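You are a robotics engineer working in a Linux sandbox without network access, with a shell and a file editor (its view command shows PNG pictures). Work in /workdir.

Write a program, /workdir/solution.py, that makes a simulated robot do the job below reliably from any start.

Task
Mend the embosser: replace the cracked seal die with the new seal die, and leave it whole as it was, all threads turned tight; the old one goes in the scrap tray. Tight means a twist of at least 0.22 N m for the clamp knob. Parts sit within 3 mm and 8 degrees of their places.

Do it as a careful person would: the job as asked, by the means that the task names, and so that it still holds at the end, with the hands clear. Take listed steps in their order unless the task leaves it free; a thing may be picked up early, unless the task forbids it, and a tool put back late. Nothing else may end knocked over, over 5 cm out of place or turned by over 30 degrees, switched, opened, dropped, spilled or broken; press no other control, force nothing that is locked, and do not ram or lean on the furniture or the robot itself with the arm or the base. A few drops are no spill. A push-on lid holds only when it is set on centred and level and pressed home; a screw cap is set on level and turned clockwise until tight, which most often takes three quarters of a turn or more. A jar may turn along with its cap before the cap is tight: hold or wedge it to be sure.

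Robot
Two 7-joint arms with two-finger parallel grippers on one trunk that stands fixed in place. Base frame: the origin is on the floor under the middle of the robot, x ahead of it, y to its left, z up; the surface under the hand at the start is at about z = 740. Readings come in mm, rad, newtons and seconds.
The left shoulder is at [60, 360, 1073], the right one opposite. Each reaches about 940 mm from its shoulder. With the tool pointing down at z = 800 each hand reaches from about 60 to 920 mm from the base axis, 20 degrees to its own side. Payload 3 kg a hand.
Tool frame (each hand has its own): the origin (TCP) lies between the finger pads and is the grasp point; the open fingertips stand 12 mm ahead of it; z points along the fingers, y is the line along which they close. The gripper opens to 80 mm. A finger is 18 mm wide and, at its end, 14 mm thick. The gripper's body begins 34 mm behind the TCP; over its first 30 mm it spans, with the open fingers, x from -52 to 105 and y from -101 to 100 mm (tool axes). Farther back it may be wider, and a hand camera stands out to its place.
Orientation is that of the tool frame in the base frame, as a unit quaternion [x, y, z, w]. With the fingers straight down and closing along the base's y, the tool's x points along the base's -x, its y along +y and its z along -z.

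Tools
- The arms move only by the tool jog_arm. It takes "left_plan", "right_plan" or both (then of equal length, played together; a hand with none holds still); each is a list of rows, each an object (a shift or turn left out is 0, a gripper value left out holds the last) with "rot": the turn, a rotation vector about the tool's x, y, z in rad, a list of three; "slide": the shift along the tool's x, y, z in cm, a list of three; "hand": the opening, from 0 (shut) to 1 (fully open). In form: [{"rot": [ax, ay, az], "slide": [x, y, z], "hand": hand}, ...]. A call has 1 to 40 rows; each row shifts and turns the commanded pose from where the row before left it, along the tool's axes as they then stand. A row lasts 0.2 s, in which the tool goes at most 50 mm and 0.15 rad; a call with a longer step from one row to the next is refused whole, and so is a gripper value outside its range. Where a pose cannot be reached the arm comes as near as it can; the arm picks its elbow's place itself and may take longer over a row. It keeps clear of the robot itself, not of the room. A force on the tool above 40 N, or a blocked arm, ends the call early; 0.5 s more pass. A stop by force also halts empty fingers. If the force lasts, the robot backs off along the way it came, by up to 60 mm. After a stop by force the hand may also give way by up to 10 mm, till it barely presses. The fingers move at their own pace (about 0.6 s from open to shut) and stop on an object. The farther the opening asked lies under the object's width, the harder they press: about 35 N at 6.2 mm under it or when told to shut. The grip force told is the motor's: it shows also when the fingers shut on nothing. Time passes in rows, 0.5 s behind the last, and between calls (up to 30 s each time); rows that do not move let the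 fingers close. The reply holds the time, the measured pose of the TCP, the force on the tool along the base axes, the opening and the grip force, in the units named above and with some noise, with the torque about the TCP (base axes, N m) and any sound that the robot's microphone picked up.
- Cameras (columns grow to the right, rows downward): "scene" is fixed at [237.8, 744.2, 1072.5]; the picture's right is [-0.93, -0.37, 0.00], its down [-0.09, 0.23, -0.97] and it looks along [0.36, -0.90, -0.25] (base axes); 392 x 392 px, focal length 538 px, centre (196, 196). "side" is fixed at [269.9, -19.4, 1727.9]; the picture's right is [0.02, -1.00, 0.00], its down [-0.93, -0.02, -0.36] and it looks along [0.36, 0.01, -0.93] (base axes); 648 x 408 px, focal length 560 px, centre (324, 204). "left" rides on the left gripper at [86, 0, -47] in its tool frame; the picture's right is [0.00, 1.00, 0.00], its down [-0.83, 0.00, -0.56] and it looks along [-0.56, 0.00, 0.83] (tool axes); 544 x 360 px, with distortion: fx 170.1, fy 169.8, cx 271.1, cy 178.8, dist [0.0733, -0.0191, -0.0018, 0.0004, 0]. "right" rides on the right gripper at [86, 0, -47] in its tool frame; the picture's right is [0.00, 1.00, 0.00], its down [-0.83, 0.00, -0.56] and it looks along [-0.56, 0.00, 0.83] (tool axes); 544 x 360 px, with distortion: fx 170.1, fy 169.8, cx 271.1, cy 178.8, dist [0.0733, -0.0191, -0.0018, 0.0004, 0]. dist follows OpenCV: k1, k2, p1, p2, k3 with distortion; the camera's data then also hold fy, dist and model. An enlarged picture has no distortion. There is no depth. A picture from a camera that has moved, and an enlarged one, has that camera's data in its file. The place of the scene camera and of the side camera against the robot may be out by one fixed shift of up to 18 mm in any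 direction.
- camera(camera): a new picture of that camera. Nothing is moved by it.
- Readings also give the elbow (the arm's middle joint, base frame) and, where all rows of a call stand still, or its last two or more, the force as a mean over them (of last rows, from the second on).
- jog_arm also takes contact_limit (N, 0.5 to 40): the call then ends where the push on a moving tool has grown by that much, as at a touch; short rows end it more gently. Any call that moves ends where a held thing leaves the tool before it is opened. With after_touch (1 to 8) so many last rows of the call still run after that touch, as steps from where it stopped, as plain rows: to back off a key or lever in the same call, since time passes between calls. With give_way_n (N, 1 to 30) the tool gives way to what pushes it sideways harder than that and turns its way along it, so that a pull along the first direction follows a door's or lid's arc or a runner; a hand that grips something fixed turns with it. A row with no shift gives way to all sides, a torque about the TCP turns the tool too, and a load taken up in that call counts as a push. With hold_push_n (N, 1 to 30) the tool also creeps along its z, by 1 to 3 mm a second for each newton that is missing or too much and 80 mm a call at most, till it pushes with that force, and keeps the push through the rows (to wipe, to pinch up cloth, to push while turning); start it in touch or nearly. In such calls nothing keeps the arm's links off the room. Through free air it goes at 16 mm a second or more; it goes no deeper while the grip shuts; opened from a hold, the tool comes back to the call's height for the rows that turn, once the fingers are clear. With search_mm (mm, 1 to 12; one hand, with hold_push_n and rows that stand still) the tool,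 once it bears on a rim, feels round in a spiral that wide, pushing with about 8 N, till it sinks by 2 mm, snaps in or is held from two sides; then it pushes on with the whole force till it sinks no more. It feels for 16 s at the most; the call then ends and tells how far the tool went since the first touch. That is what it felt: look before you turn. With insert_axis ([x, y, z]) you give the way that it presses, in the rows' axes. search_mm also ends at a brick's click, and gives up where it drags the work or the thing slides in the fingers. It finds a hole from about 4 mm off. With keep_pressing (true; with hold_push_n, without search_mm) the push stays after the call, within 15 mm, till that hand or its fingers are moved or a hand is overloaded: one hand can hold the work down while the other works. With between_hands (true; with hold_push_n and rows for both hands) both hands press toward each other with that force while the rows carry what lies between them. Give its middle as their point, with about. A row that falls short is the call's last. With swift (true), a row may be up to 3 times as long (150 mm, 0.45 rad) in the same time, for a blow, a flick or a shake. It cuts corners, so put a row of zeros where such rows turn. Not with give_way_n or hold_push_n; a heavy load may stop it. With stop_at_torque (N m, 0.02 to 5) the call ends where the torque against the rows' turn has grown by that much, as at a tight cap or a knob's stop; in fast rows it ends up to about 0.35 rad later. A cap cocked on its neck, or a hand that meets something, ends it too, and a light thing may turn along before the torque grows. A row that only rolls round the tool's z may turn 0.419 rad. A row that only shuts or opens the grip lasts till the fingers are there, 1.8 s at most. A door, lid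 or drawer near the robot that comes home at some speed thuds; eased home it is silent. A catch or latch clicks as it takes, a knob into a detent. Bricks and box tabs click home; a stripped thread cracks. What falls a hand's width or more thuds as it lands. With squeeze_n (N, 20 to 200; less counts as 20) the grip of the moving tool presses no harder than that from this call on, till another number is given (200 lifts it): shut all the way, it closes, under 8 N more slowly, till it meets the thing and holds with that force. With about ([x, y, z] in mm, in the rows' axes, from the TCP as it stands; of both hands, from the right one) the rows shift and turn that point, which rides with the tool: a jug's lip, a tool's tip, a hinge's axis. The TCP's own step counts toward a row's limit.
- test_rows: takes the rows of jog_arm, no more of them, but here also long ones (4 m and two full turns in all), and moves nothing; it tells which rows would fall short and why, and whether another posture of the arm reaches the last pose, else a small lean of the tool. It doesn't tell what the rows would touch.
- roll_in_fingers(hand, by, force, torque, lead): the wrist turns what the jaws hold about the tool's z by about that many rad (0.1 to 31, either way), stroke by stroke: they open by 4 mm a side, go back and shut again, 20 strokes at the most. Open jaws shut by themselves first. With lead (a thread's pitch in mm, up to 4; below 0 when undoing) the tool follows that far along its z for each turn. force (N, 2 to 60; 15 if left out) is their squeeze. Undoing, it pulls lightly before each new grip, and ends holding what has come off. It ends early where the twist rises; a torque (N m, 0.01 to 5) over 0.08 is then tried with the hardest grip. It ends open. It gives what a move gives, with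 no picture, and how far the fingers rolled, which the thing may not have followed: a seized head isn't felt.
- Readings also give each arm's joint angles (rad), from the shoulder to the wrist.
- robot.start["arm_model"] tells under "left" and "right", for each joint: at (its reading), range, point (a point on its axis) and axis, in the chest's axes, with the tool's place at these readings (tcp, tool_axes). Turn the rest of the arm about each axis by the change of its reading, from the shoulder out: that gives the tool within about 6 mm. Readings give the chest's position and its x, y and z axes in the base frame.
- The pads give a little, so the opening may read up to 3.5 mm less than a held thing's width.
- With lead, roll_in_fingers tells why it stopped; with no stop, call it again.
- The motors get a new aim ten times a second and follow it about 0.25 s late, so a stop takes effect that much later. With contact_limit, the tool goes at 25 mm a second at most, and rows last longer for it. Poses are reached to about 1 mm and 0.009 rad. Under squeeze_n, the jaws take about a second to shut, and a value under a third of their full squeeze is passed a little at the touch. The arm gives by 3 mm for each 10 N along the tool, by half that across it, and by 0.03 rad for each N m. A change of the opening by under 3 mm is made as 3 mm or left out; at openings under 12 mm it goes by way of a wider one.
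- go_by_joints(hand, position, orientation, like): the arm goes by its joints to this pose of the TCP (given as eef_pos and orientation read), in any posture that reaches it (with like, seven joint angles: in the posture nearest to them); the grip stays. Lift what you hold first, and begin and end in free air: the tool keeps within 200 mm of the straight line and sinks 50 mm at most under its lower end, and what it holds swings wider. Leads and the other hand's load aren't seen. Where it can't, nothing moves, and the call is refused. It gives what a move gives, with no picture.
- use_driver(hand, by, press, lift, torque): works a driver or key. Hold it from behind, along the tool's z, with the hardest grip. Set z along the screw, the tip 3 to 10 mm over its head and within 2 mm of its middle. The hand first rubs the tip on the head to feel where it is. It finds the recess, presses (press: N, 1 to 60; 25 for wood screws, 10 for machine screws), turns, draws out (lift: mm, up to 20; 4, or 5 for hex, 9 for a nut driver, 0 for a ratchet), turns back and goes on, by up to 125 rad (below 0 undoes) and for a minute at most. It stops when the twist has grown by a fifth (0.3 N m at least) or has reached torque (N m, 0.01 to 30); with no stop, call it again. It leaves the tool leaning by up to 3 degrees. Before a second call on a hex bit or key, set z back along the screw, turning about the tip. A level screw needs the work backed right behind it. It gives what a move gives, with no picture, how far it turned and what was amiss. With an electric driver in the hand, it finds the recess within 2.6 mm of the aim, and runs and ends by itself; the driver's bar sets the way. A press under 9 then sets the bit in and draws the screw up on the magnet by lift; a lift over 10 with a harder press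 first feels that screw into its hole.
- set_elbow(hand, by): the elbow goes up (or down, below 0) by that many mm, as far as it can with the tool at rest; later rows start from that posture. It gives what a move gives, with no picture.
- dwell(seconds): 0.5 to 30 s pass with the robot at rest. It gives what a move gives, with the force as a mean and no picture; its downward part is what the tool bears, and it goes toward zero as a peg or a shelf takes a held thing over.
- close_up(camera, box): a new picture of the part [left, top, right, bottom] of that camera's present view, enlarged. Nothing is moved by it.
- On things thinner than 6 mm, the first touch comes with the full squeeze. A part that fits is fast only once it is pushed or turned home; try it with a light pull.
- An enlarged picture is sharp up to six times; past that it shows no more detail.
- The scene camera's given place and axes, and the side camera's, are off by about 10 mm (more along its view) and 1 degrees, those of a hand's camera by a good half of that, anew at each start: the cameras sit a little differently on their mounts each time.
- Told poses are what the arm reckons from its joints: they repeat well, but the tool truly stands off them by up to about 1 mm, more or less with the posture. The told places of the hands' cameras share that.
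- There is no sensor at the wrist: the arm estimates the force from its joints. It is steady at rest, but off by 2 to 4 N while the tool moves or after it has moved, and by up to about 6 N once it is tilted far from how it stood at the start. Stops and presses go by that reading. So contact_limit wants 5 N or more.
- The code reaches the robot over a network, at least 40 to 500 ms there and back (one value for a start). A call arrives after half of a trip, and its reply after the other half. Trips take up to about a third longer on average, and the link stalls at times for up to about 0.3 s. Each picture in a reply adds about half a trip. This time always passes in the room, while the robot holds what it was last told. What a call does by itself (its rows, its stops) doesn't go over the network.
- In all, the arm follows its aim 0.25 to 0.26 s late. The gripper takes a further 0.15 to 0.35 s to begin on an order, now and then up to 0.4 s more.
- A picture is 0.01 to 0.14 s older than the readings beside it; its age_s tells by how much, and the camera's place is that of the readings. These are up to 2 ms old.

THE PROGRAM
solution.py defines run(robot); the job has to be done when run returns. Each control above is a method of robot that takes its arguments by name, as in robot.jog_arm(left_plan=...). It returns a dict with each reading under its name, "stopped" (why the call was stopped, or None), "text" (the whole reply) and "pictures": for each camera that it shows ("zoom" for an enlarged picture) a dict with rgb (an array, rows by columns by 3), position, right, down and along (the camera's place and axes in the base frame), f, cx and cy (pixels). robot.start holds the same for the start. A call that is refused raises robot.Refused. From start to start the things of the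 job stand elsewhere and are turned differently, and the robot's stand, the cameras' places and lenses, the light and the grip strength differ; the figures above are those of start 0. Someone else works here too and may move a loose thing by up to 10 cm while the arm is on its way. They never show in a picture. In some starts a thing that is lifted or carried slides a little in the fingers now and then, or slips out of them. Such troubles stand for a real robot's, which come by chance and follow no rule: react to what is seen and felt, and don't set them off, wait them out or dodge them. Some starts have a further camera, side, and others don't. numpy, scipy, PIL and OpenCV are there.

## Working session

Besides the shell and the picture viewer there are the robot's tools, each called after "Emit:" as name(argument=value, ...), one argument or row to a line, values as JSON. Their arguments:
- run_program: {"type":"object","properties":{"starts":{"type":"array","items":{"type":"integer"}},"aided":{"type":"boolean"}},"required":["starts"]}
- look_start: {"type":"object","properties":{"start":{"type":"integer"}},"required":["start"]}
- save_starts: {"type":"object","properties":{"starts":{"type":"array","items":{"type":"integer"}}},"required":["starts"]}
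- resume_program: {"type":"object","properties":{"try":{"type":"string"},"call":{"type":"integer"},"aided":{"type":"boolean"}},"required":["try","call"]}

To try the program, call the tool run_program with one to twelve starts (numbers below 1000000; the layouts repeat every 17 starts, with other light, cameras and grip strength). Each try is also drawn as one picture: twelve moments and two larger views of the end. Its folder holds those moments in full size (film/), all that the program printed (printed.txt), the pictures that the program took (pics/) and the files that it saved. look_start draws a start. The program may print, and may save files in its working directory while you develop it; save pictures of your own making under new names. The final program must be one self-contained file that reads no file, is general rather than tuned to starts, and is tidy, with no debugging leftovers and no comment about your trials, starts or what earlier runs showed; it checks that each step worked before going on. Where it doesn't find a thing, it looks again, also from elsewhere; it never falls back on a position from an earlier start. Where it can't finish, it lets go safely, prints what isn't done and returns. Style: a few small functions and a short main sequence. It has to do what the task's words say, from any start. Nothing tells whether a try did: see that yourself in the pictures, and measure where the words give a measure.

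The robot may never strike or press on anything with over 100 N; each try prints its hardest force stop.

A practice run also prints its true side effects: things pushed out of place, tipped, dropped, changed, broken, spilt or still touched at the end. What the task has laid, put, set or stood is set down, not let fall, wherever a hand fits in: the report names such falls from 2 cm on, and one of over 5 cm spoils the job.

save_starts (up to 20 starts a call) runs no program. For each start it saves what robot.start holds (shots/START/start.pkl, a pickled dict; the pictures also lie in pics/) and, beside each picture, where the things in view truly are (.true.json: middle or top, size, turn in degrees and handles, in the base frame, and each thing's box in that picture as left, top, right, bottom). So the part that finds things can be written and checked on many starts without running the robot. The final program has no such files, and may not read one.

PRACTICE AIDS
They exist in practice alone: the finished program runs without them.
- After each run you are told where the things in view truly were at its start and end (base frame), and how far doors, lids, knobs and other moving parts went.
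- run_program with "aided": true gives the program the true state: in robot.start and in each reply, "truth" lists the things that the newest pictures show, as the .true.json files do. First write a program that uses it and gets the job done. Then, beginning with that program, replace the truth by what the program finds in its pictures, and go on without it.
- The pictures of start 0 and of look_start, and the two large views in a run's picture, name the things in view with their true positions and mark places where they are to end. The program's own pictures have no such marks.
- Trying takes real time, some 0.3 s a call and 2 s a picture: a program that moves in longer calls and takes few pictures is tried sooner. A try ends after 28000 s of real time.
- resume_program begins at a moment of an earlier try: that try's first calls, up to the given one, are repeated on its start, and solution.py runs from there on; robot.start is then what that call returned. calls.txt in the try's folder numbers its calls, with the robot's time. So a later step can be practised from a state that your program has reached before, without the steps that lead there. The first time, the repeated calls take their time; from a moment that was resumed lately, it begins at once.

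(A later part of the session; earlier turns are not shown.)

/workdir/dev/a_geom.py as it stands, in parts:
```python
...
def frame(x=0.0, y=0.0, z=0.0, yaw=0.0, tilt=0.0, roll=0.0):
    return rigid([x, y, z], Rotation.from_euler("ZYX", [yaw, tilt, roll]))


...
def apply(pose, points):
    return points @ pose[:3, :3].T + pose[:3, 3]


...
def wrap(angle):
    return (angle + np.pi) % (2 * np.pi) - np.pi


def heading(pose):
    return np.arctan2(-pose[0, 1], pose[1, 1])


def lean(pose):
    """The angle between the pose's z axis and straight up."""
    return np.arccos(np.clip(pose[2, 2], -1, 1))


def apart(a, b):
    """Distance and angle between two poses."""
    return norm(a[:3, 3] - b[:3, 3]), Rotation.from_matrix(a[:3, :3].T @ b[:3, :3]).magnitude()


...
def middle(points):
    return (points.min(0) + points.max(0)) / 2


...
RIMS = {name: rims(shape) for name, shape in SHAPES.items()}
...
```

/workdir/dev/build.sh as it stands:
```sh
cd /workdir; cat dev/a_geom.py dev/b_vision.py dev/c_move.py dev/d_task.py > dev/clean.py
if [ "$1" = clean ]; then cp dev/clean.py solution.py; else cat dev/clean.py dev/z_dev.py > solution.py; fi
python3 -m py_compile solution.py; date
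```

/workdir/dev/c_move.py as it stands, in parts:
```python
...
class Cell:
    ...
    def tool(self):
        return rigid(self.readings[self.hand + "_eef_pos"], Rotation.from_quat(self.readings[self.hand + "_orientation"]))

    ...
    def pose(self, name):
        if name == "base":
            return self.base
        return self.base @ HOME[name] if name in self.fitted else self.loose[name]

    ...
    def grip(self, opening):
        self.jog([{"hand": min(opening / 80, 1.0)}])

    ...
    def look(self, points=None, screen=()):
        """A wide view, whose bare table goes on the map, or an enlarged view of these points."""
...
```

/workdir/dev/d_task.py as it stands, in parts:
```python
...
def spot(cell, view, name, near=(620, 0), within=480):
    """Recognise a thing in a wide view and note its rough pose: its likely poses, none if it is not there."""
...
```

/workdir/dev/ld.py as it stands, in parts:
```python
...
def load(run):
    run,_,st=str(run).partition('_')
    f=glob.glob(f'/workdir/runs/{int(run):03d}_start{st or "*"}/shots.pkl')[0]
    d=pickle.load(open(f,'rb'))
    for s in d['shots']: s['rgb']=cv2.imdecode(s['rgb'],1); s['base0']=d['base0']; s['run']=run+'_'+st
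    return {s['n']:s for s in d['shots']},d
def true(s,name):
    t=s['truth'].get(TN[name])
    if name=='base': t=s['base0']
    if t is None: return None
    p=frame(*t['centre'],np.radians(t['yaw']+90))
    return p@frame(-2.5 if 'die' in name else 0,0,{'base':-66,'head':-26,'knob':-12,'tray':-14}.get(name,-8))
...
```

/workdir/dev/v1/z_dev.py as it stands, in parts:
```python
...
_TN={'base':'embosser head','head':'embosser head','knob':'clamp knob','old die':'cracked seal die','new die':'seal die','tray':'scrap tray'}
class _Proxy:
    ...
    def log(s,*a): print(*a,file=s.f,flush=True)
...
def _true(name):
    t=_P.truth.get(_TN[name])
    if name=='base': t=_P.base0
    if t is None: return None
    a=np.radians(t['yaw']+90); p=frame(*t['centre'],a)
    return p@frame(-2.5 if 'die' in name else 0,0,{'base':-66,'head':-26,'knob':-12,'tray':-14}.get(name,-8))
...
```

```bash
cd /workdir; cat dev/d_task.py
```

```text
# ---------------------------------------------------------------- finding

FLAT = [6, 6, 0.01, 1e-4, 1e-4, 0.3]
NEARBY = [2, 2, 2, 0.02, 0.02, 0.1]
ANY_WAY = [8, 8, 8, 0.2, 0.2, 0.3]


def spot(cell, view, name, near=(620, 0), within=480):
    """Recognise a thing in a wide view and note its rough pose: its likely poses, none if it is not there."""
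    fallen, others = name in cell.fallen, [] if name == "base" else cell.solids(without=name)
    attitudes = [attitude for _, attitude in (RESTS[name] if fallen else [UPRIGHT])]
    yaws = turns(5 if name == "knob" and not fallen else 12 if "die" in name else 24)
    rests = [frame(yaw=yaw) @ standing(name, attitude, TABLE_Z + z)
             for attitude, yaw, z in product(attitudes, yaws, (0, 22, 42, 64, 92) if fallen else (0,))]

    def allowed(pose):
        return (pose[0, 3] > 300 and norm(pose[:2, 3] - near) < within
                and (not fallen or hovering(apply(pose, RIMS[name]), others) < 12))

    own, view.screen = view.screen, view.screen + others
    found = recognise(view, cell.assembly() if name == "base" else SHAPES[name], rests, allowed)
    view.screen = own
    if not found or found[0][0] < 0.7:
        return []
    pose = found[0][1]
    if name == "base":
        cell.base = pose
    else:
        cell.loose[name] = pose
    cell.bare |= (abs(MAP - middle(cell.points(name))) < np.ptp(cell.points(name), axis=0) / 2 + 25)[..., :2].all(2)
    return [guess for _, guess in found[:40] if norm(apply(guess, middle(RIMS[name])) - middle(cell.points(name))) < 50]


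def survey(cell, names):
    """Look with both hands' cameras from where they stand, and search for what they do not show."""
    missing = set(names)
    for cell.hand in SIDE:
        view = cell.look()
        missing -= {name for name in names if name in missing and spot(cell, view, name)}
    for name in sorted(missing):
        search(cell, name)


def search(cell, name):
    """Look over the table from above, from one place after another, till the thing is seen."""
    hands = [cell.hand] if cell.held else sorted(SIDE, key=lambda hand: hand != cell.hand)
    for hand, (x, y, yaw) in product(hands, [(600, 100, 0), (540, 220, 0.3), (640, 250, -1.2), (600, -80, 0.6)]):
        use(cell, hand)
        cell.rise(280)
        cell.move(frame(x, y * SIDE[hand], TABLE_Z + 290, yaw * SIDE[hand], 0.15) @ DOWN)
        if spot(cell, cell.look(), name):
            return
    raise Failure(f"the {name} could not be found")


def use(cell, hand):
    """Make this the working hand, with its elbow up and the other hand out of its way."""
    cell.hand = "left" if hand == "right" else "right"
    if abs(cell.tool()[1, 3]) < 450:
        cell.stand_back()
    cell.hand, cell.base = hand, cell.bases.get(hand, cell.base)
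    if abs(cell.readings[hand + "_joint angles"][2]) > 0.9:
        cell.call("set_elbow", hand=hand, by=300)


def visit(cell, target, yaw, aside=60):
    """Go to a clear pose, turned about like this, that holds the camera over the target or that far short of it."""
    points, boxes, options = cell.obstacles(), gripper(80), []
    for turn, height, back, way in product(turns(12), (100, 140, 180), (30, 60, 90, 120), (0, 50, 100, 150)):
        cost = abs(wrap(turn)) * 1.5 + height / 60 + abs(back - aside) / 25 + way / 20 + cell.whim()
        home = shoulder(cell.hand)[:2] - target[:2]
        pose = frame(*(target[:2] + way * home / norm(home)), target[2] + height, yaw + turn) @ frame(86 - back) @ DOWN
        options.append((cost + strain(cell.hand, pose), pose))
    for cost, pose in sorted(options, key=lambda option: option[0]):
        if cost < np.inf and gap(pose, boxes, points) > (60 if cell.held or cell.fallen else 25):
            return cell.travel(pose)
    raise Mishap("there is no place to look from")


def calibrate(cell):
    """See the embosser from several sides, to learn both its pose and how this hand's camera sits."""
    views, side = [], -SIDE[cell.hand]
    for yaw, aside in ((-1.0 * side, 30), (0, 90), (1.4 * side, 60), (2.9 * side, 120)):
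        visit(cell, cell.base[:3, 3] + [0, 0, 60], yaw, aside)
        if not views:
            wide = cell.look()
            if not cell.bases:
                spot(cell, wide, "base", cell.base[:2, 3], 80)
        views.append(cell.look(apply(cell.base, corners_of(cell.assembly()))))
    _, rough = best_fit(views, cell.assembly(), [cell.base @ frame(yaw=yaw) for yaw in (-0.1, 0, 0.1)],
                        [15, 15, 0.01, 1e-4, 1e-4, 0.3], (16, 12, 10, 7))
    seen, base = fit(views, cell.assembly(), rough, FLAT, (10, 7, 4, 2, 1.5, 1.5), cell.mounts[cell.hand])
    if seen < 0.5:
        cell.mounts[cell.hand][:] = 0
        raise Mishap("the embosser's outline does not fit the pictures")
    cell.base = cell.bases[cell.hand] = base
    for name in ("new die", "tray"):
        if name in cell.loose and name not in cell.fallen:
            spot(cell, wide, name, cell.loose[name][:2, 3], 50)


def measure(cell, name, yaws=(0,)):
    """Fit a loose thing in an enlarged view from where the hand stands; False if it is not where it was."""
    pose = cell.loose[name]
    load = placed(SHAPES[cell.held.name], cell.tool() @ cell.held.inside) if cell.held else []
    seen, found = best_fit([cell.look(cell.points(name), load)], SHAPES[name], [pose @ frame(yaw=yaw) for yaw in yaws], FLAT)
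    if seen > 0.45:
        cell.loose[name] = found
    return seen > 0.45


def examine(cell, name, guesses):
    """Find out from three sides how a fallen thing lies; False if none of the guesses fits."""
    points = np.vstack([apply(guess, RIMS[name]) for guess in guesses[:5]])
    others, views = cell.solids(without=name), []
    for yaw in (-1.9, 0.2, 2.3) if twist(cell.hand, cell.tool()) < 0 else (2.3, 0.2, -1.9):
        visit(cell, middle(points), heading(cell.tool()) - twist(cell.hand, cell.tool()) + yaw - 0.2, 120)
        views.append(cell.look(points, others))
    fits = [fit(views, SHAPES[name], guess, ANY_WAY, (12, 9, 7, 5, 4, 3, 2, 1.5, 1.2)) for guess in guesses]
    seen, pose = max(fits, key=lambda f: f[0] - 0.03 * min(abs(hovering(apply(f[1], RIMS[name]), others)), 8))
    if name == "new die":
        pose = max((pose, pose @ frame(z=DIE_HEIGHT, roll=np.pi)), key=lambda die: engraving(views, die))
    if seen > 0.5:
        cell.loose[name] = pose
        cell.fallen.discard(name)
    return seen > 0.5


def locate(cell, name):
    """Measure a loose thing from right above it, following it if it has been moved."""
    for attempt in range(4):
        before = cell.points(name)
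        if name in RESTS and (attempt > 1 or lean(cell.loose[name]) > 0.1):
            cell.fallen.add(name)
        visit(cell, np.r_[middle(before)[:2], before[:, 2].max()], heading(cell.tool()))
        guesses = spot(cell, cell.look(), name, middle(before)[:2], 200)
        if not guesses:
            hand = cell.hand
            with suppress(Failure if attempt < 2 else ()):
                search(cell, name)
            use(cell, hand)
        elif norm(middle(cell.points(name)) - middle(before)) < 40:
            if examine(cell, name, guesses) if name in cell.fallen else measure(
                    cell, name, turns(8) if "die" in name else (-0.15, 0, 0.15)):
                return
    raise Mishap(f"the {name} could not be measured")


def inspect_load(cell):
    """Measure how the held thing now sits in the fingers."""
    name, pose = cell.held.name, cell.tool() @ cell.held.inside
    guesses = [raised(pose, z) @ frame(yaw=yaw)
               for z, yaw in product((0, -3.5, 3.5), (0, -0.15, 0.15) if "die" in name else (0,))]
    seen, found = best_fit([cell.look(apply(pose, RIMS[name]))], SHAPES[name], guesses, [2, 2, 2, 0.015, 0.015, 0.1])
    if seen > 0.5:
        cell.held = cell.held._replace(inside=inv(cell.tool()) @ found)


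def seated(cell, name):
    """Look whether a part of the embosser sits in its place."""
    pose = cell.pose(name)
    guesses = [pose @ frame(z=z, yaw=yaw) for z, yaw in product((0, 5), (0, -0.26, 0.26) if name == "knob" else (0,))]
    seen, found = best_fit([cell.look(cell.points(name), cell.solids(without=name))], SHAPES[name], guesses, NEARBY)
    distance, angle = apart(pose, found)
    return seen > 0.45 and (distance < 5 if name == "knob" else distance < 3 and angle < 0.14)


def in_tray(cell, name):
    """Look whether the thing lies in the tray."""
    for thing in (name, "tray"):
        if not measure(cell, thing):
            locate(cell, thing)
    inside = apply(inv(cell.loose["tray"]), cell.points(name))
    return (abs(inside[:, :2]) < RIMS["tray"][:, :2].max(0)).all() and inside[:, 2].min() < 9


# ---------------------------------------------------------------- planning

@cache
def grasps(name):
    """(cost, grip, tool pose in the thing's frame) for all slants at which the open gripper clears the thing."""
    found = []
    for rank, grip in enumerate(GRIPS[name]):
        for yaw, tilt in product(grip.yaws, turns(48)):
            grasp = frame(*grip.centre, yaw, tilt) @ frame(z=grip.back) @ DOWN
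            if gap(grasp, gripper(grip.width + 10), RIMS[name]) > 0.5:
                found.append((2 * rank + (1.5 * abs(wrap(2 * yaw)) if "die" in name else 0), grip, grasp))
    return found


def effort(hand, pose, grip, points, floor):
    """The cost of having the fingers at this pose, over this floor: the arm's strain and the want of room."""
    boxes = gripper(grip.width + 10)
    if pose[2, 2] > -0.55 or bottom(pose, boxes) < floor + 1 or strain(hand, pose) == np.inf:
        return np.inf
    room = gap(pose, boxes, points[points[:, 2] > bottom(pose, boxes) + 2])
    return strain(hand, pose) + (max(0, 25 - room) / 4 if room > 3 else np.inf)


def plan(cell, name, goals, hands, fitting):
    """The cheapest (hand, grip, tool pose on the thing, goal) that takes the thing to one of the goals, or None."""
    points = cell.obstacles(without=name)
    if cell.held:
        picks = [(0, cell.hand, cell.held.grip, inv(cell.held.inside))]
    else:
        pose, floor = cell.pose(name), cell.points(name)[:, 2].min()
        picks = [(cost + effort(hand, pose @ grasp, grip, points, floor) + 0.5 * (hand != cell.hand) + cell.whim(),
                  hand, grip, grasp) for hand, (cost, grip, grasp) in product(hands, grasps(name))]
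    if fitting:
        picks = [pick for pick in picks if pick[2] is GRIPS[name][0] and lean(pick[3]) > np.pi - 0.08]
    goals = [(cost, goal, apply(goal, RIMS[name])[:, 2].min()) for cost, goal in sorted(goals, key=lambda goal: goal[0])]
    least, best = np.inf, None
    for pick_cost, hand, grip, grasp in sorted(picks, key=lambda pick: pick[0]):
        for goal_cost, goal, floor in goals:
            if pick_cost + goal_cost >= least:
                break
            cost = pick_cost + goal_cost + effort(hand, goal @ grasp, grip, points, floor)
            if cost < least:
                least, best = cost, (hand, grip, grasp, goal)
    return best


def resting_places(cell, name):
    """Roomy places on the table, with costs that favour those within both hands' easy reach, and standing upright."""
    points, places = cell.obstacles(without=name)[::2, :2], []
    now = cell.tool() @ cell.held.inside if cell.held else cell.pose(name)
    for place in MAP[::3, ::3][cell.bare[::3, ::3]]:
        reach = np.array([norm((place - shoulder(hand))[:2]) for hand in SIDE])
        room = norm(points - place[:2], axis=1).min() - RIMS[name][:, 0].max()
        if room > 35 and place[0] > 420 and reach.min() > 440 and reach.max() < 900:
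            places.append((norm((place - now[:3, 3])[:2]) / 200 + max(0, 75 - room) / 10 + cell.whim()
                           + np.maximum(0, abs(reach - 630) - 110).sum() / 30, frame(*place[:2], 0, heading(cell.base))))
    rests = [(30 * rank + 20 * abs(tilt) + abs(wrap(yaw)), standing(name, frame(yaw=yaw, tilt=tilt) @ attitude))
             for (rank, attitude), tilt, yaw in product(RESTS[name], (0, -0.26, 0.26), turns(8))]
    return [(cost + extra, place @ rest) for (cost, place), (extra, rest)
            in product(sorted(places, key=lambda place: place[0])[:40], rests)]


def targets(cell, name, where):
    if where == "table":
        return resting_places(cell, name)
    if where == "tray":
        return [(np.hypot(x, y) / 12, cell.loose["tray"] @ frame(x, y, 4, yaw))
                for x, y, yaw in product((-14, 0, 14), (-24, -12, 0, 12, 24), turns(12))]
    if name == "knob":
        return [(0, cell.base @ HOME[name] @ frame(z=THREAD_LENGTH, yaw=yaw)) for yaw in turns(16)]
    return [(0, cell.base @ HOME[name])]


def route(cell, name, where, hands):
    """Plan to take the thing there in one go or, failing that, to a better place or attitude on the table."""
    for place in (where, "table"):
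        best = plan(cell, name, targets(cell, name, place), hands, place == "embosser" or name in cell.fitted)
        if best:
            return place, *best
    raise Mishap(f"the {name} cannot be reached")


# ---------------------------------------------------------------- handling

def pick(cell, name, where):
    if name in cell.fallen:
        locate(cell, name)
    hand = route(cell, name, where, SIDE)[1]
    examined = name in cell.loose and hand == cell.hand and lean(cell.loose[name]) > 0.1
    use(cell, hand)
    if hand not in cell.bases:
        calibrate(cell)
    if where == "tray":
        locate(cell, "tray")
    if name in cell.loose and not examined:
        locate(cell, name)
    _, _, grip, grasp, _ = route(cell, name, where, [hand])
    cell.grip(grip.width + 11)
    cell.travel(cell.pose(name) @ grasp @ frame(z=-60 if name == "head" else -35))
    if name in cell.loose and not measure(cell, name):
        raise Mishap(f"the {name} has been moved")
    pose = cell.pose(name)
    cell.move(pose @ grasp @ frame(z=-22), 15)
    if cell.feel(pose @ grasp, 7) > 3:
        raise Mishap(f"the fingers met something over the {name}")
    if name == "knob" and name in cell.fitted:
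        unscrew(cell)
        pose = cell.tool() @ inv(grasp)
    cell.grip(0)
    if abs(cell.opening() - grip.width) > 4:
        raise Mishap(f"the fingers did not close on the {name}")
    cell.held = Hold(name, grip, inv(cell.tool()) @ pose)
    cell.fitted.discard(name)
    cell.loose.pop(name, None)
    on_post = name == "head" and norm((pose - cell.base)[:2, 3]) < 10
    cell.move(raised(cell.tool(), cell.base[2, 3] + 115 - pose[2, 3] if on_post else 20), 6)


def unscrew(cell):
    for force in (30, 30, 30, 30, 45, 60, 60):
        reply = cell.call("roll_in_fingers", hand=cell.hand, by=-31, lead=-THREAD_PITCH, force=force)
        if "come off" in (reply["stopped"] or ""):
            return
    raise Mishap("the knob did not come off")


def tighten(cell, knob):
    """Centre the open fingers on the knob and turn it down till the wrist feels the torque."""
    grip, drawn_in = GRIPS["knob"][0], 0.0
    cell.move(frame(*apply(knob, np.array(grip.centre)) + [0, 0, grip.back], heading(cell.tool())) @ DOWN, 3)
    for _ in range(4):
        reply = cell.call("roll_in_fingers", hand=cell.hand, by=31, lead=THREAD_PITCH, force=15, torque=TIGHT_TORQUE)
        drawn_in += reply["fingers rolled"] / (2 * np.pi) * THREAD_PITCH
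        if "rose to the torque" in (reply["stopped"] or ""):
            if drawn_in < THREAD_LENGTH - 1.5:
                raise Mishap("the knob jammed before it was down")
            return
    raise Mishap("the knob did not get tight")


def sink(cell, name, goal):
    """Lower the held part into its fit, feeling for the opening where it lands on a rim."""
    for _ in range(4):
        if cell.feel(raised(cell.tool(), goal[2, 3] - 3 - cell.tool()[2, 3]), 5) < 5.5:
            return
        cell.jog([{}] * 5, hold_push_n={"head": 2, "knob": 5}.get(name, 8), search_mm=3)
    raise Mishap(f"the {name} did not go into its place")


def put(cell, name, where):
    """Set the held thing down and look at it; True if it is now where it was meant to go."""
    place, _, grip, grasp, goal = route(cell, name, where, [cell.hand])
    rim = {"head": 64, "knob": 7}.get(name, 6) if place == "embosser" else 24 if place == "tray" else 0
    cell.travel(raised(goal @ grasp, rim + 20))
    if place == "tray":
        before = cell.loose["tray"]
        if not measure(cell, "tray") or apart(before, cell.loose["tray"])[0] > 6:
            locate(cell, "tray")
            raise Mishap("the tray has been moved")
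    inspect_load(cell)
    tool = goal @ inv(cell.held.inside)
    cell.move(raised(tool, rim + 6), 8)
    if place == "embosser":
        sink(cell, name, tool)
    elif cell.feel(raised(tool, -0.5), 6) > 6:
        cell.bare &= norm(MAP[..., :2] - goal[:2, 3], axis=2) > 25
        raise Mishap(f"the {name} met something on the way down")
    pose, cell.held = cell.tool() @ cell.held.inside, None
    if place == "embosser":
        cell.fitted.add(name)
    else:
        cell.loose[name] = frame(*(pose - goal)[:2, 3]) @ goal
    cell.grip(grip.width + 11)
    if place == "embosser" and name == "knob":
        tighten(cell, pose)
    cell.move(raised(cell.tool(), 60), 15)
    if lean(goal) > 0.1 or lean(cell.tool()) < np.pi - 0.5:
        cell.fallen.add(name)
        return False
    if not {"embosser": seated, "tray": in_tray, "table": measure}[place](cell, name):
        raise Mishap(f"the {name} is not where it was put")
    return place == where


def bring(cell, name, where):
    """Take a part to the table, the tray or its place in the embosser, by way of the table where need be."""
    cell.setbacks, troubled = 0, False
    for _ in range(TRIES):
        try:
            if troubled and not cell.held:
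                cell.grip(max(cell.opening(), GRIPS[name][0].width + 11))
                cell.rise(160)
            regrip = cell.held and cell.setbacks % 2 == 0
            if not cell.held:
                pick(cell, name, where)
            troubled = False
            if put(cell, name, "table" if regrip else where) and (where == "table" or not regrip):
                return
        except Mishap as mishap:
            print("Trying again:", mishap)
            cell.setbacks, troubled = cell.setbacks + 1, True
    raise Failure(f"the {name} could not be brought to the {where}")


def withdraw(cell):
    """Set down what is still held and take the hand clear."""
    with suppress(Mishap, Failure):
        if cell.held:
            put(cell, cell.held.name, "table")
    with suppress(Mishap):
        if cell.held:
            cell.feel(raised(cell.tool(), TABLE_Z + 13 - cell.tool()[2, 3]), 6)
            width, cell.held = cell.held.grip.width, None
            cell.grip(width + 11)
        cell.stand_back()


STEPS = [("knob", "table"), ("head", "table"), ("old die", "tray"),
         ("new die", "embosser"), ("head", "embosser"), ("knob", "embosser")]


def run(robot):
    cell, steps = Cell(robot), list(STEPS)
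    try:
        survey(cell, ["base", "tray", "new die"])
        while steps:
            bring(cell, *steps[0])
            steps.pop(0)
        print("The embosser is mended.")
    except (Mishap, Failure) as trouble:
        print(f"Stopped: {trouble}. Not done:", ", ".join(f"{name} to the {where}" for name, where in steps))
    withdraw(cell)
```

```bash
cd /workdir; cat dev/z_dev.py; echo ------; cat dev/ld.py; echo ------; cat dev/t_plan.py; echo ------; cat dev/t_survey.py; echo -----; cat dev/lg.sh
```

```text
# ================= development wrapper (not part of the final program)
import pickle as _pk, traceback as _tb, time as _tm, json as _js
_TN={'base':'embosser head','head':'embosser head','knob':'clamp knob','old die':'cracked seal die','new die':'seal die','tray':'scrap tray'}
class _Proxy:
    def __init__(s,r):
        s._r=r; s.start=r.start; s.Refused=r.Refused; s.n=0; s.truth={}; s.shots=[]; s.last=dict(r.start); s.note(r.start); s.f=open('log.txt','w'); s.base0=None
    def note(s,r):
        for t in r.get('truth',[]) or []:
            if 'centre' in t: s.truth[t['name']]=dict(t,n=s.n)
    def log(s,*a): print(*a,file=s.f,flush=True)
    def __getattr__(s,name):
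        def f(**kw):
            s.n+=1; r=getattr(s._r,name)(**kw); s.note(r); s.last.update(r)
            h=kw.get('hand') or kw.get('camera') or ('left' if 'left_plan' in kw else 'right')
            if name in('camera','close_up'):
                p=dict(list(r['pictures'].values())[0]); p['rgb']=cv2.imencode('.png',p['rgb'],[cv2.IMWRITE_PNG_COMPRESSION,3])[1]
                st=[x.name for x in _tb.extract_stack()]
                p.update(n=s.n,hand=h,truth=dict(s.truth),tool=_C.tool(),opening=_C.opening(),mount=_C.mounts[h].copy(),stack=st[-7:-1],held=_C.held and tuple(_C.held),fitted=set(_C.fitted),loose=dict(_C.loose),base=_C.base); s.shots.append(p)
                s.log(s.n,name,h,'<',st[-4],st[-5])
            else:
                o={k:v for k,v in kw.items() if not k.endswith('_plan') and k!='hand'}
                pl=kw.get(h+'_plan'); ex=[l[:140] for l in r['text'].split('\n') if not l.startswith(('left_','right_','chest','time_s','stops so')) and 'joints allow' not in l and l!=r['stopped'] and not l.startswith('stopped')]
                R=Rotation.from_quat(r[h+'_orientation']).as_matrix()
                s.log(s.n,name[:4],'t%.0f'%r['time_s'],h[0],len(pl) if pl else '',o or '',r[h+'_eef_pos'],'yaw %.0f'%np.degrees(np.arctan2(-R[0,1],R[1,1])),'F',r[h+'_contact_force'],'Mz',r[h+'_moment'][2],'op',r[h+'_opening'],r[h+'_grip_force'],'q',*['%.1f'%r[h+'_joint angles'][i] for i in (0,1,2,6)],(r['stopped'] or '').split(';')[0][-75:],ex or '')
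            return r
        return f
def _true(name):
    t=_P.truth.get(_TN[name])
    if name=='base': t=_P.base0
    if t is None: return None
    a=np.radians(t['yaw']+90); p=frame(*t['centre'],a)
    return p@frame(-2.5 if 'die' in name else 0,0,{'base':-66,'head':-26,'knob':-12,'tray':-14}.get(name,-8))
def _err(name,pose):
    t=_true(name)
    e=Rotation.from_matrix(pose[:3,:3]).as_euler('ZYX',degrees=True)
    s='%s at %s ypr %s'%(name,np.round(pose[:3,3],1),np.round(e,1))
    if t is None: return s
    per={'knob':8,'tray':2}.get(name,1)
    return s+' ERR %s %.1f tilt %s'%(np.round(pose[:3,3]-t[:3,3],1),np.degrees(wrap(per*(heading(pose)-heading(t)))/per),_P.truth[_TN[name]].get('tilt'))
def _wrap(fn,after):
    f=globals()[fn]
    def g(*a,**k):
        t=_tm.process_time(); r=f(*a,**k); after(r,_tm.process_time()-t,*a,**k); return r
    globals()[fn]=g
_seen=[]
_last=[None]
_wrap('fit',lambda r,t,*a,**k:_seen.append(round(float(r[1]),2)))
_wrap('best_fit',lambda r,t,*a,**k:_last.__setitem__(0,r[0]))
_wrap('recognise',lambda r,t,*a,**k:_seen.append(round(float(r[0]),2)))
def _pop():
    s=list(_seen); _seen.clear(); return s
_wrap('spot',lambda r,t,c,v,n,*a,**k:_P.log('   spot',n,r,_pop(),_err(n,c.pose(n)) if r else '','%.1fs'%t))
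_wrap('measure',lambda r,t,c,n,*a,**k:_P.log('   measure',bool(r),_pop(),_err(n,c.pose(n)),'%.1fs'%t))
_wrap('calibrate',lambda r,t,c:_P.log('   calibrate',c.hand,_pop(),_err('base',c.base),np.round(c.mounts[c.hand][:3],1),np.round(np.degrees(c.mounts[c.hand][3:]),2),'%.1fs'%t))
_wrap('route',lambda r,t,c,n,w,h:_P.log('   route',n,w,'->',r[0],r[1],'grasp yaw %.0f tilt %.0f'%(np.degrees(heading(r[2])),np.degrees(np.arccos(min(1,-r[2][2,2])))),'goal',np.round(r[3][:3,3]),'%.0f'%np.degrees(heading(r[3])),'%.1fs'%t))
_il=inspect_load
def inspect_load(c):
    e=c.tool()@c.held.inside; _il(c); _P.log('   load',_pop(),'EXPECT',_err(c.held.name,e),'\n        FIT',_err(c.held.name,_last[0]))
_wrap('seated',lambda r,t,c,n:_P.log('   seated',r,_pop(),_err(n,_last[0]),'off',np.round(apart(c.pose(n),_last[0]),2)))
_Cell=Cell
def Cell(robot):
    global _C
    _C=_Cell(robot); return _C
_run=run; _print=print
def print(*a,**k):
    _print(*a,**k)
    if 'file' not in k: _P.log('>>>',*a)
    if 'slipped' in str(a) and globals().get('_STOP'): _C.move(raised(_C.tool(),80)); _C.look(); raise SystemError('stop at slip')
def run(robot):
    global _P
    _P=_Proxy(robot); _P.base0=_P.truth.get('embosser head')
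    try: _run(_P)
    except Exception: _P.log(_tb.format_exc()); _print(_tb.format_exc()[-600:])
    finally: _pk.dump(dict(shots=_P.shots,bare=_C.bare,base0=_P.base0),open('shots.pkl','wb'))
------
import pickle,sys,time,glob
sys.path.insert(0,'/workdir/dev')
from clean import *
from mont import mont
TN={'base':'embosser head','head':'embosser head','knob':'clamp knob','old die':'cracked seal die','new die':'seal die','tray':'scrap tray'}
def load(run):
    run,_,st=str(run).partition('_')
    f=glob.glob(f'/workdir/runs/{int(run):03d}_start{st or "*"}/shots.pkl')[0]
    d=pickle.load(open(f,'rb'))
    for s in d['shots']: s['rgb']=cv2.imdecode(s['rgb'],1); s['base0']=d['base0']; s['run']=run+'_'+st
    return {s['n']:s for s in d['shots']},d
def true(s,name):
    t=s['truth'].get(TN[name])
    if name=='base': t=s['base0']
    if t is None: return None
    p=frame(*t['centre'],np.radians(t['yaw']+90))
    return p@frame(-2.5 if 'die' in name else 0,0,{'base':-66,'head':-26,'knob':-12,'tray':-14}.get(name,-8))
def undist(s):
    rgb=s['rgb']; f=s['f']
    if 'dist' in s:
        lens = np.array([[f, 0, s["cx"]], [0, s["fy"], s["cy"]], [0, 0, 1]]); plain = np.array([[f, 0, s["cx"]], [0, f, s["cy"]], [0, 0, 1]])
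        rgb=cv2.remap(rgb,*cv2.initUndistortRectifyMap(lens,np.array(s["dist"],float),None,plain,rgb.shape[1::-1],cv2.CV_32FC1),cv2.INTER_LINEAR)
    return rgb.copy()
def overlay(s,v,shape,reach=None,k=1):
    im=cv2.resize(undist(s),None,fx=k,fy=k,interpolation=cv2.INTER_CUBIC)
    pts,nm,_=outline(v,shape)
    for p in v.pixels(pts): cv2.circle(im,tuple(np.int32(np.round(((p+.5)*k-.5)*16))),16,(0,255,255),-1,shift=4)
    if reach:
        _,_,px,seen=edges(v,shape,reach)
        for p in px[seen]: cv2.circle(im,tuple(np.int32(np.round(((p+.5)*k-.5)*16))),16,(255,0,255),-1,shift=4)
    cv2.putText(im,f"{s['run']}:{s['n']}",(3,14),0,0.5,(255,255,0),1)
    return im
def assembly(fitted): return SHAPES["base"] + [solid for name in sorted(fitted) for solid in placed(SHAPES[name], HOME[name])]
if __name__=='__main__':
    S,_=load(sys.argv[1]); ims=[]
    for n in sys.argv[2:]:
        i=S[int(n)]['rgb'].copy(); cv2.putText(i,n,(3,14),0,0.5,(255,255,0),1); ims.append(i)
    mont(ims,'/tmp/m.png',3)
------
# offline planner test with a kinematic stand-in for the robot
import pickle,sys,time,json,glob
sys.path.insert(0,'dev')
import clean as C
from clean import *
TN={'base':'embosser head','new die':'seal die','tray':'scrap tray'}
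for st in map(int,sys.argv[1:] or range(17)):
    class R: start=pickle.load(open(f'shots/{st}/start.pkl','rb'))
    T={}
    for f in glob.glob(f'shots/{st}/pics/*.true.json'):
        j=json.load(open(f)); j=j['things'] if isinstance(j,dict) else j
        for t in j:
            if 'centre' in t: T[t['name']]=t
    c=Cell(R())
    def call(control,**a):
        assert control=='camera'
        return {'pictures':R.start['pictures']}
    c.call=call; survey(c,['base','tray','new die'])
    P={n:frame(*T[t]['centre'][:2],740,np.radians(T[t]['yaw']+90)) for n,t in TN.items()}
    c.base=P.pop('base'); c.loose=P
    out=[]; t0=time.time()
    try:
      for name,where in STEPS:
        for k in range(4):
            place,hand,grasp,goal=route(c,name,where,SIDE); c.hand=hand
            pts=c.obstacles(without=name); w=GRIPS[name].width+10
            out.append('%s>%s %s(%d,%d)[%.0f/%.0f]%s'%(name[0],place[:2],hand[0].upper(),*goal[:2,3],effort(hand,c.pose(name)@grasp,w,pts),effort(hand,goal@grasp,w,pts),' TILT' if grasp[2,2]>-.99 else ''))
            c.fitted.discard(name); c.loose.pop(name,None)
            if place=='embosser': c.fitted.add(name)
            else: c.loose[name]=goal
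            if place==where: break
    except Mishap as m: out.append('!!'+str(m))
    print(st,np.round(c.base[:2,3]),' '.join(out),'%.0fs'%(time.time()-t0))
------
import pickle, json, time, sys
exec(open('dev/a_geom.py').read()+open('dev/b_vision.py').read())
ASM=SHAPES['base']+sum([placed(SHAPES[n],HOME[n]) for n in('old die','head','knob')],[])
for s in range(17):
    st=pickle.load(open(f'shots/{s}/start.pkl','rb'))
    T={t['name']:t for h in ('left','right','side') for t in json.load(open(f'shots/{s}/pics/000_{h}.true.json'))['things'] if 'centre' in t}
    line=''
    for h in ('left','right'):
        v=View(st['pictures'][h],np.zeros(6)); t0=time.time()
        for n,shape,col,rests,tn in (('base',ASM,RED,turns(24),'embosser head'),('die',SHAPES['new die'],BRASS,turns(12),'seal die'),('tray',SHAPES['tray'],GREY,turns(24)[:12],'scrap tray')):
            sc,p=recognise(v,shape,col,[frame(yaw=a) for a in rests],lambda p:300<p[0]<1000 and abs(p[1])<600)
            line+=' %s %.2f '%(n,sc)+('%4d %4d %4d'%(*(p[:2,3]-T[tn]['centre'][:2]),np.degrees(wrap(heading(p)-np.radians(T[tn]['yaw']+90)))) if p is not None else ' '*14)
        line+=' %.1fs |'%(time.time()-t0)
    print('%2d'%s,line)
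-----
# usage: lg.sh run start from to  (call numbers)
f=$(ls -d /workdir/runs/$(printf %03d $1)_start$2)/log.txt
awk -v a=${3:-0} -v b=${4:-9999} '/^[0-9]+ /{n=$1} n>=a&&n<=b' $f | grep -v '^  File\|^    [a-z~]\|^     *[~^]' | sed -e "s/'contact_limit'/cl/; s/ jog_//; s/ (right hand)//; s/ (left hand)//; s/n row .*: the force on the tool changed by as much as was asked/TOUCH/; s/hand out of reach, approached as far as the arm can/OOR/; s/, / /g; s/  */ /g" | cut -c1-${5:-220}
```

```bash
cd /workdir; python3 - <<'E'
s=open('dev/z_dev.py').read()
a=s.index("def _true(name):")
s=s[:a]+'''def _true(name):
    t=_P.truth.get(_TN[name])
    if name=='base': t=_P.base0
    if t is None: return None
    a=np.radians(t['yaw']+90); p=frame(*t['centre'],a)
    return p@frame(-2.5 if 'die' in name else 0,0,{'base':-66,'head':-26,'knob':-12,'tray':-14}.get(name,-8),np.pi/8 if name=='knob' else 0)
def _err(name,pose):
    t=_true(name)
    e=Rotation.from_matrix(pose[:3,:3]).as_euler('ZYX',degrees=True)
    s='%s at %s ypr %s'%(name,np.round(pose[:3,3],1),np.round(e,1))
    if t is None: return s
    per={'knob':8,'tray':2}.get(name,1); T=_P.truth[_TN[name]] if name!='base' else {}
    if (T.get('tilt') or 0)>8 or lean(pose)>0.15:
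        return s+' MID %s lean %.0f TRUE %s yaw %s tilt %s (n%s)'%(np.round(middle(apply(pose,RIMS[name])),1),np.degrees(lean(pose)),T.get('centre'),T.get('yaw'),T.get('tilt'),T.get('n'))
    return s+' ERR %s %.1f'%(np.round(pose[:3,3]-t[:3,3],1),np.degrees(wrap(per*(heading(pose)-heading(t)))/per))
def _wrap(fn,after):
    f=globals()[fn]
    def g(*a,**k):
        t=_tm.process_time(); r=f(*a,**k); after(r,_tm.process_time()-t,*a,**k); return r
    globals()[fn]=g
_seen=[]
_last=[None]
_wrap('fit',lambda r,t,*a,**k:_seen.append(round(float(r[0]),2)))
_wrap('best_fit',lambda r,t,*a,**k:_last.__setitem__(0,r[1]))
_wrap('recognise',lambda r,t,*a,**k:_seen.append(round(float(r[0][0]),2) if r else 0))
def _pop():
    s=list(_seen); _seen.clear(); return s if len(s)<10 else sorted(s)[::-1][:8]+['of %d'%len(s)]
_wrap('spot',lambda r,t,c,v,n,*a,**k:_P.log('   spot',n,len(r),_pop(),_err(n,c.pose(n)) if r else '','%.1fs'%t))
_wrap('measure',lambda r,t,c,n,*a,**k:_P.log('   measure',bool(r),_pop(),_err(n,c.pose(n)),'%.1fs'%t))
_wrap('examine',lambda r,t,c,n,*a,**k:_P.log('   examine',bool(r),_pop(),_err(n,c.pose(n)),'%.1fs'%t))
_wrap('engraving',lambda r,t,*a,**k:_P.log('   engraving %.3f'%r))
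_wrap('in_tray',lambda r,t,*a,**k:_P.log('   in_tray',r))
_wrap('calibrate',lambda r,t,c:_P.log('   calibrate',c.hand,_pop(),_err('base',c.base),np.round(c.mounts[c.hand][:3],1),np.round(np.degrees(c.mounts[c.hand][3:]),2),'%.1fs'%t))
_wrap('route',lambda r,t,c,n,w,h:_P.log('   route',n,w,'->',r[0],r[1],'grip w%.0f'%r[2].width,'grasp yaw %.0f lean %.0f'%(np.degrees(heading(r[3])),180-np.degrees(lean(r[3]))),'goal',np.round(r[4][:3,3]),'yaw %.0f lean %.0f'%(np.degrees(heading(r[4])),np.degrees(lean(r[4]))),'%.1fs'%t))
_il=inspect_load
def inspect_load(c):
    e=c.tool()@c.held.inside; _il(c); _P.log('   load',_pop(),'EXPECT',_err(c.held.name,e),'\\n        FIT',_err(c.held.name,_last[0]))
_wrap('seated',lambda r,t,c,n:_P.log('   seated',r,_pop(),_err(n,_last[0]),'off',np.round(apart(c.pose(n),_last[0]),2)))
_Cell=Cell
def Cell(robot):
    global _C
    _C=_Cell(robot); return _C
_run=run; _print=print
def print(*a,**k):
    _print(*a,**k)
    if 'file' not in k: _P.log('>>>',*a)
def run(robot):
    global _P
    _P=_Proxy(robot); _P.base0=_P.truth.get('embosser head')
    try: globals().get('_test',_run)(_P)
    except Exception: _P.log(_tb.format_exc()); _print(_tb.format_exc()[-600:])
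    finally: _pk.dump(dict(shots=_P.shots,bare=_C.bare,base0=_P.base0),open('shots.pkl','wb'))
'''
s=s.replace("held=_C.held and tuple(_C.held)","held=_C.held and (_C.held.name,_C.held.inside,_C.held.grip.width)")
s=s.replace("fitted=set(_C.fitted),","fitted=set(_C.fitted),fallen=set(_C.fallen),")
open('dev/z_dev.py','w').write(s)
s=open('dev/ld.py').read()
s=s.replace("{'base':-66,'head':-26,'knob':-12,'tray':-14}.get(name,-8))","{'base':-66,'head':-26,'knob':-12,'tray':-14}.get(name,-8),np.pi/8 if name=='knob' else 0)")
open('dev/ld.py','w').write(s)
open('dev/build.sh','w').write('''cd /workdir; cat dev/a_geom.py dev/b_vision.py dev/c_move.py dev/d_task.py > dev/clean.py
if [ "$1" = clean ]; then cp dev/clean.py solution.py; else cat dev/clean.py dev/z_dev.py $1 > solution.py; fi
python3 -m py_compile solution.py; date
''')
E
cat > dev/t_survey.py <<'E'
import pickle, json, time, sys
sys.path.insert(0,'/workdir/dev')
import clean as C
from clean import *
_r=C.recognise; last=[0]
def rec(*a):
    r=_r(*a); last[0]=r[0][0] if r else 0; return r
C.recognise=rec
for s in range(17):
    class R: start=pickle.load(open(f'/workdir/shots/{s}/start.pkl','rb'))
    T={t['name']:t for h in ('left','right','side') for t in json.load(open(f'/workdir/shots/{s}/pics/000_{h}.true.json'))['things'] if 'centre' in t}
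    line=''
    for h in ('left','right'):
        c=Cell(R()); c.hand=h; c.call=lambda control,**a:{'pictures':R.start['pictures']}
        v=c.look(); t0=time.time()
        for n,tn in (('base','embosser head'),('tray','scrap tray'),('new die','seal die')):
            g=spot(c,v,n); p=g[0] if g else None
            line+=' %s %.2f '%(n[:4],last[0])+('%4d %4d %4d'%(*(p[:2,3]-T[tn]['centre'][:2]),np.degrees(wrap(heading(p)-np.radians(T[tn]['yaw']+90)))) if p is not None else ' '*14)
        line+=' %.1fs |'%(time.time()-t0)
    print('%2d'%s,line)
E
bash dev/build.sh clean; python3 dev/t_survey.py; grep -h "roll" runs/022_start17/log.txt | head -8 | cut -c1-420; nproc
```

```text
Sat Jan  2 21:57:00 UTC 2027
 0  base 0.89    6    9    0 tray 0.93    0    5    0 new  0.90    7   15   -2 1.1s | base 0.91   -1   -2    0 tray 0.96  527 -157  119 new  0.95    2    1   -2 1.5s |
 1  base 0.88    7    3    0 tray 0.94    7    2    0 new  0.88    6    4  160 1.2s | base 0.86    5    5    0 tray 0.90    4    3    0 new  0.29                1.2s |
 2  base 0.79    1    6    0 tray 0.93   -1    4    0 new  0.96    4    7  -26 1.4s | base 0.76    9   -1    0 tray 0.90    7  -13    0 new  0.92   10   -4    3 0.9s |
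 3  base 0.80    7    1    0 tray 0.90    1   -5    0 new  0.94    3    2  -22 1.2s | base 0.89    0   -4    0 tray 0.90    0   -9    0 new  0.94   -2   -5    8 1.3s |
 4  base 0.85    1    4    0 tray 0.91   -5   -1    0 new  0.26                1.0s | base 0.84   -2   -3    0 tray 0.89   -9  -21    0 new  0.96    0   -5   45 1.1s |
 5  base 0.83    8   11    0 tray 0.91    3    8    0 new  0.96    5    9  131 1.1s | base 0.88    7    0    0 tray 0.92    7   -6    0 new  0.94    2   -4   11 1.1s |
 6  base 0.84    5    6    0 tray 0.95   -1    9    0 new  0.89    4    6  131 1.2s | base 0.90    4   -4    0 tray 0.89    8    1    0 new  0.96    4   -6  102 0.9s |
 7  base 0.87    0   -1    0 tray 0.94    0    0    0 new  0.95    4   -5  -23 0.9s | base 0.88   -2   -3    0 tray 0.92  -10  -12    0 new  0.95    2   -7   36 1.1s |
 8  base 0.89   -1   -1    0 tray 0.98   -3    0    0 new  0.93    0   -2    9 2.2s | base 0.90   -1   -1    0 tray 0.79    0   -8    0 new  0.95    0   -1  159 1.5s |
 9  base 0.82   -9    5    0 tray 0.91  -12    0    0 new  0.89   -9   12    0 0.9s | base 0.87    7   11    0 tray 0.92   10   15    0 new  0.96    8    8    0 1.1s |
10  base 0.85    3   -7    0 tray 0.92   -3   -7    0 new  0.90    1    0   31 0.9s | base 0.80   10    5    0 tray 0.91   11   17    0 new  0.96    7    8  -29 1.2s |
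11  base 0.90   -2   -2    0 tray 0.95   -4    0    0 new  0.95   -3    0 -165 0.9s | base 0.86   10   -4    0 tray 0.91    9   -4    0 new  0.93    9   -1   14 0.6s |
12  base 0.51                tray 0.97   -2   -3    0 new  0.25                1.9s | base 0.88   -3    2    0 tray 0.95    0    8    0 new  0.96   -7    1    0 1.1s |
13  base 0.85   -1    3    0 tray 0.92   -1    2    0 new  0.90   -7   10  173 0.8s | base 0.87   14    5    0 tray 0.92   13    5    0 new  0.95   13    1  113 1.1s |
14  base 0.90    0   -3    0 tray 0.96   -3    2    0 new  0.95    0   -5   15 1.5s | base 0.85    8   -5    0 tray 0.93   10   -8    0 new  0.94    9   -5  -13 1.3s |
15  base 0.91    2    1    0 tray 0.98    1    3    0 new  0.94    3    1    5 1.3s | base 0.89   -3   -2    0 tray 0.88   -3   -7    0 new  0.96   -2   -1 -174 1.2s |
16  base 0.91  -10    4    0 tray 0.98   -9   10    0 new  0.94   -9    7  -10 1.7s | base 0.82    3   -1    0 tray 0.91    0   -9    0 new  0.97    3    0  -10 1.1s |
17 roll t86 r  {'by': -31, 'lead': -1.25, 'force': 30} [670.0, -49.8, 852.8] yaw -113 F [0.1, 0.3, -0.9] Mz -0.06 op 53.8 0.0 q -0.2 0.9 0.8 -3.4  ['fingers rolled: -14.137', 'strokes: 6']
18 roll t150 r  {'by': -31, 'lead': -1.25, 'force': 30} [670.1, -50.0, 855.9] yaw -112 F [-0.6, 0.1, -1.1] Mz -0.08 op 53.8 0.0 q -0.2 0.9 0.8 -3.5  ['fingers rolled: -12.566', 'strokes: 5']
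19 roll t213 r  {'by': -31, 'lead': -1.25, 'force': 30} [669.8, -49.8, 863.3] yaw -122 F [-0.1, 1.6, -2.6] Mz -0.05 op 34.7 27.2 q -0.1 0.8 0.8 -3.3 it has come off its thread and is still held ['fingers rolled: -12.392', 'strokes: 5']
140 roll t460 r  {'by': 31, 'lead': 1.25, 'force': 15, 'torque': 0.35} [669.9, -49.7, 852.4] yaw -96 F [-0.3, 1.6, -0.5] Mz 0.01 op 53.8 0.1 q 0.7 0.7 -0.2 2.0  ['fingers rolled: 19.722', 'strokes: 7']
141 roll t525 r  {'by': 31, 'lead': 1.25, 'force': 15, 'torque': 0.35} [669.8, -51.0, 848.7] yaw -96 F [-0.5, 2.0, 1.4] Mz -0.02 op 53.1 0.1 q 0.7 0.7 -0.2 2.0  ['fingers rolled: 15.708', 'strokes: 6']
142 roll t558 r  {'by': 31, 'lead': 1.25, 'force': 15, 'torque': 0.35} [669.7, -50.2, 848.5] yaw 33 F [-0.7, 1.6, -0.1] Mz -0.01 op 54.1 0.0 q 0.3 0.7 0.2 -0.0 the twist at the wrist rose to the torque asked for ['fingers rolled: 2.356', 'strokes: 3']
2
```

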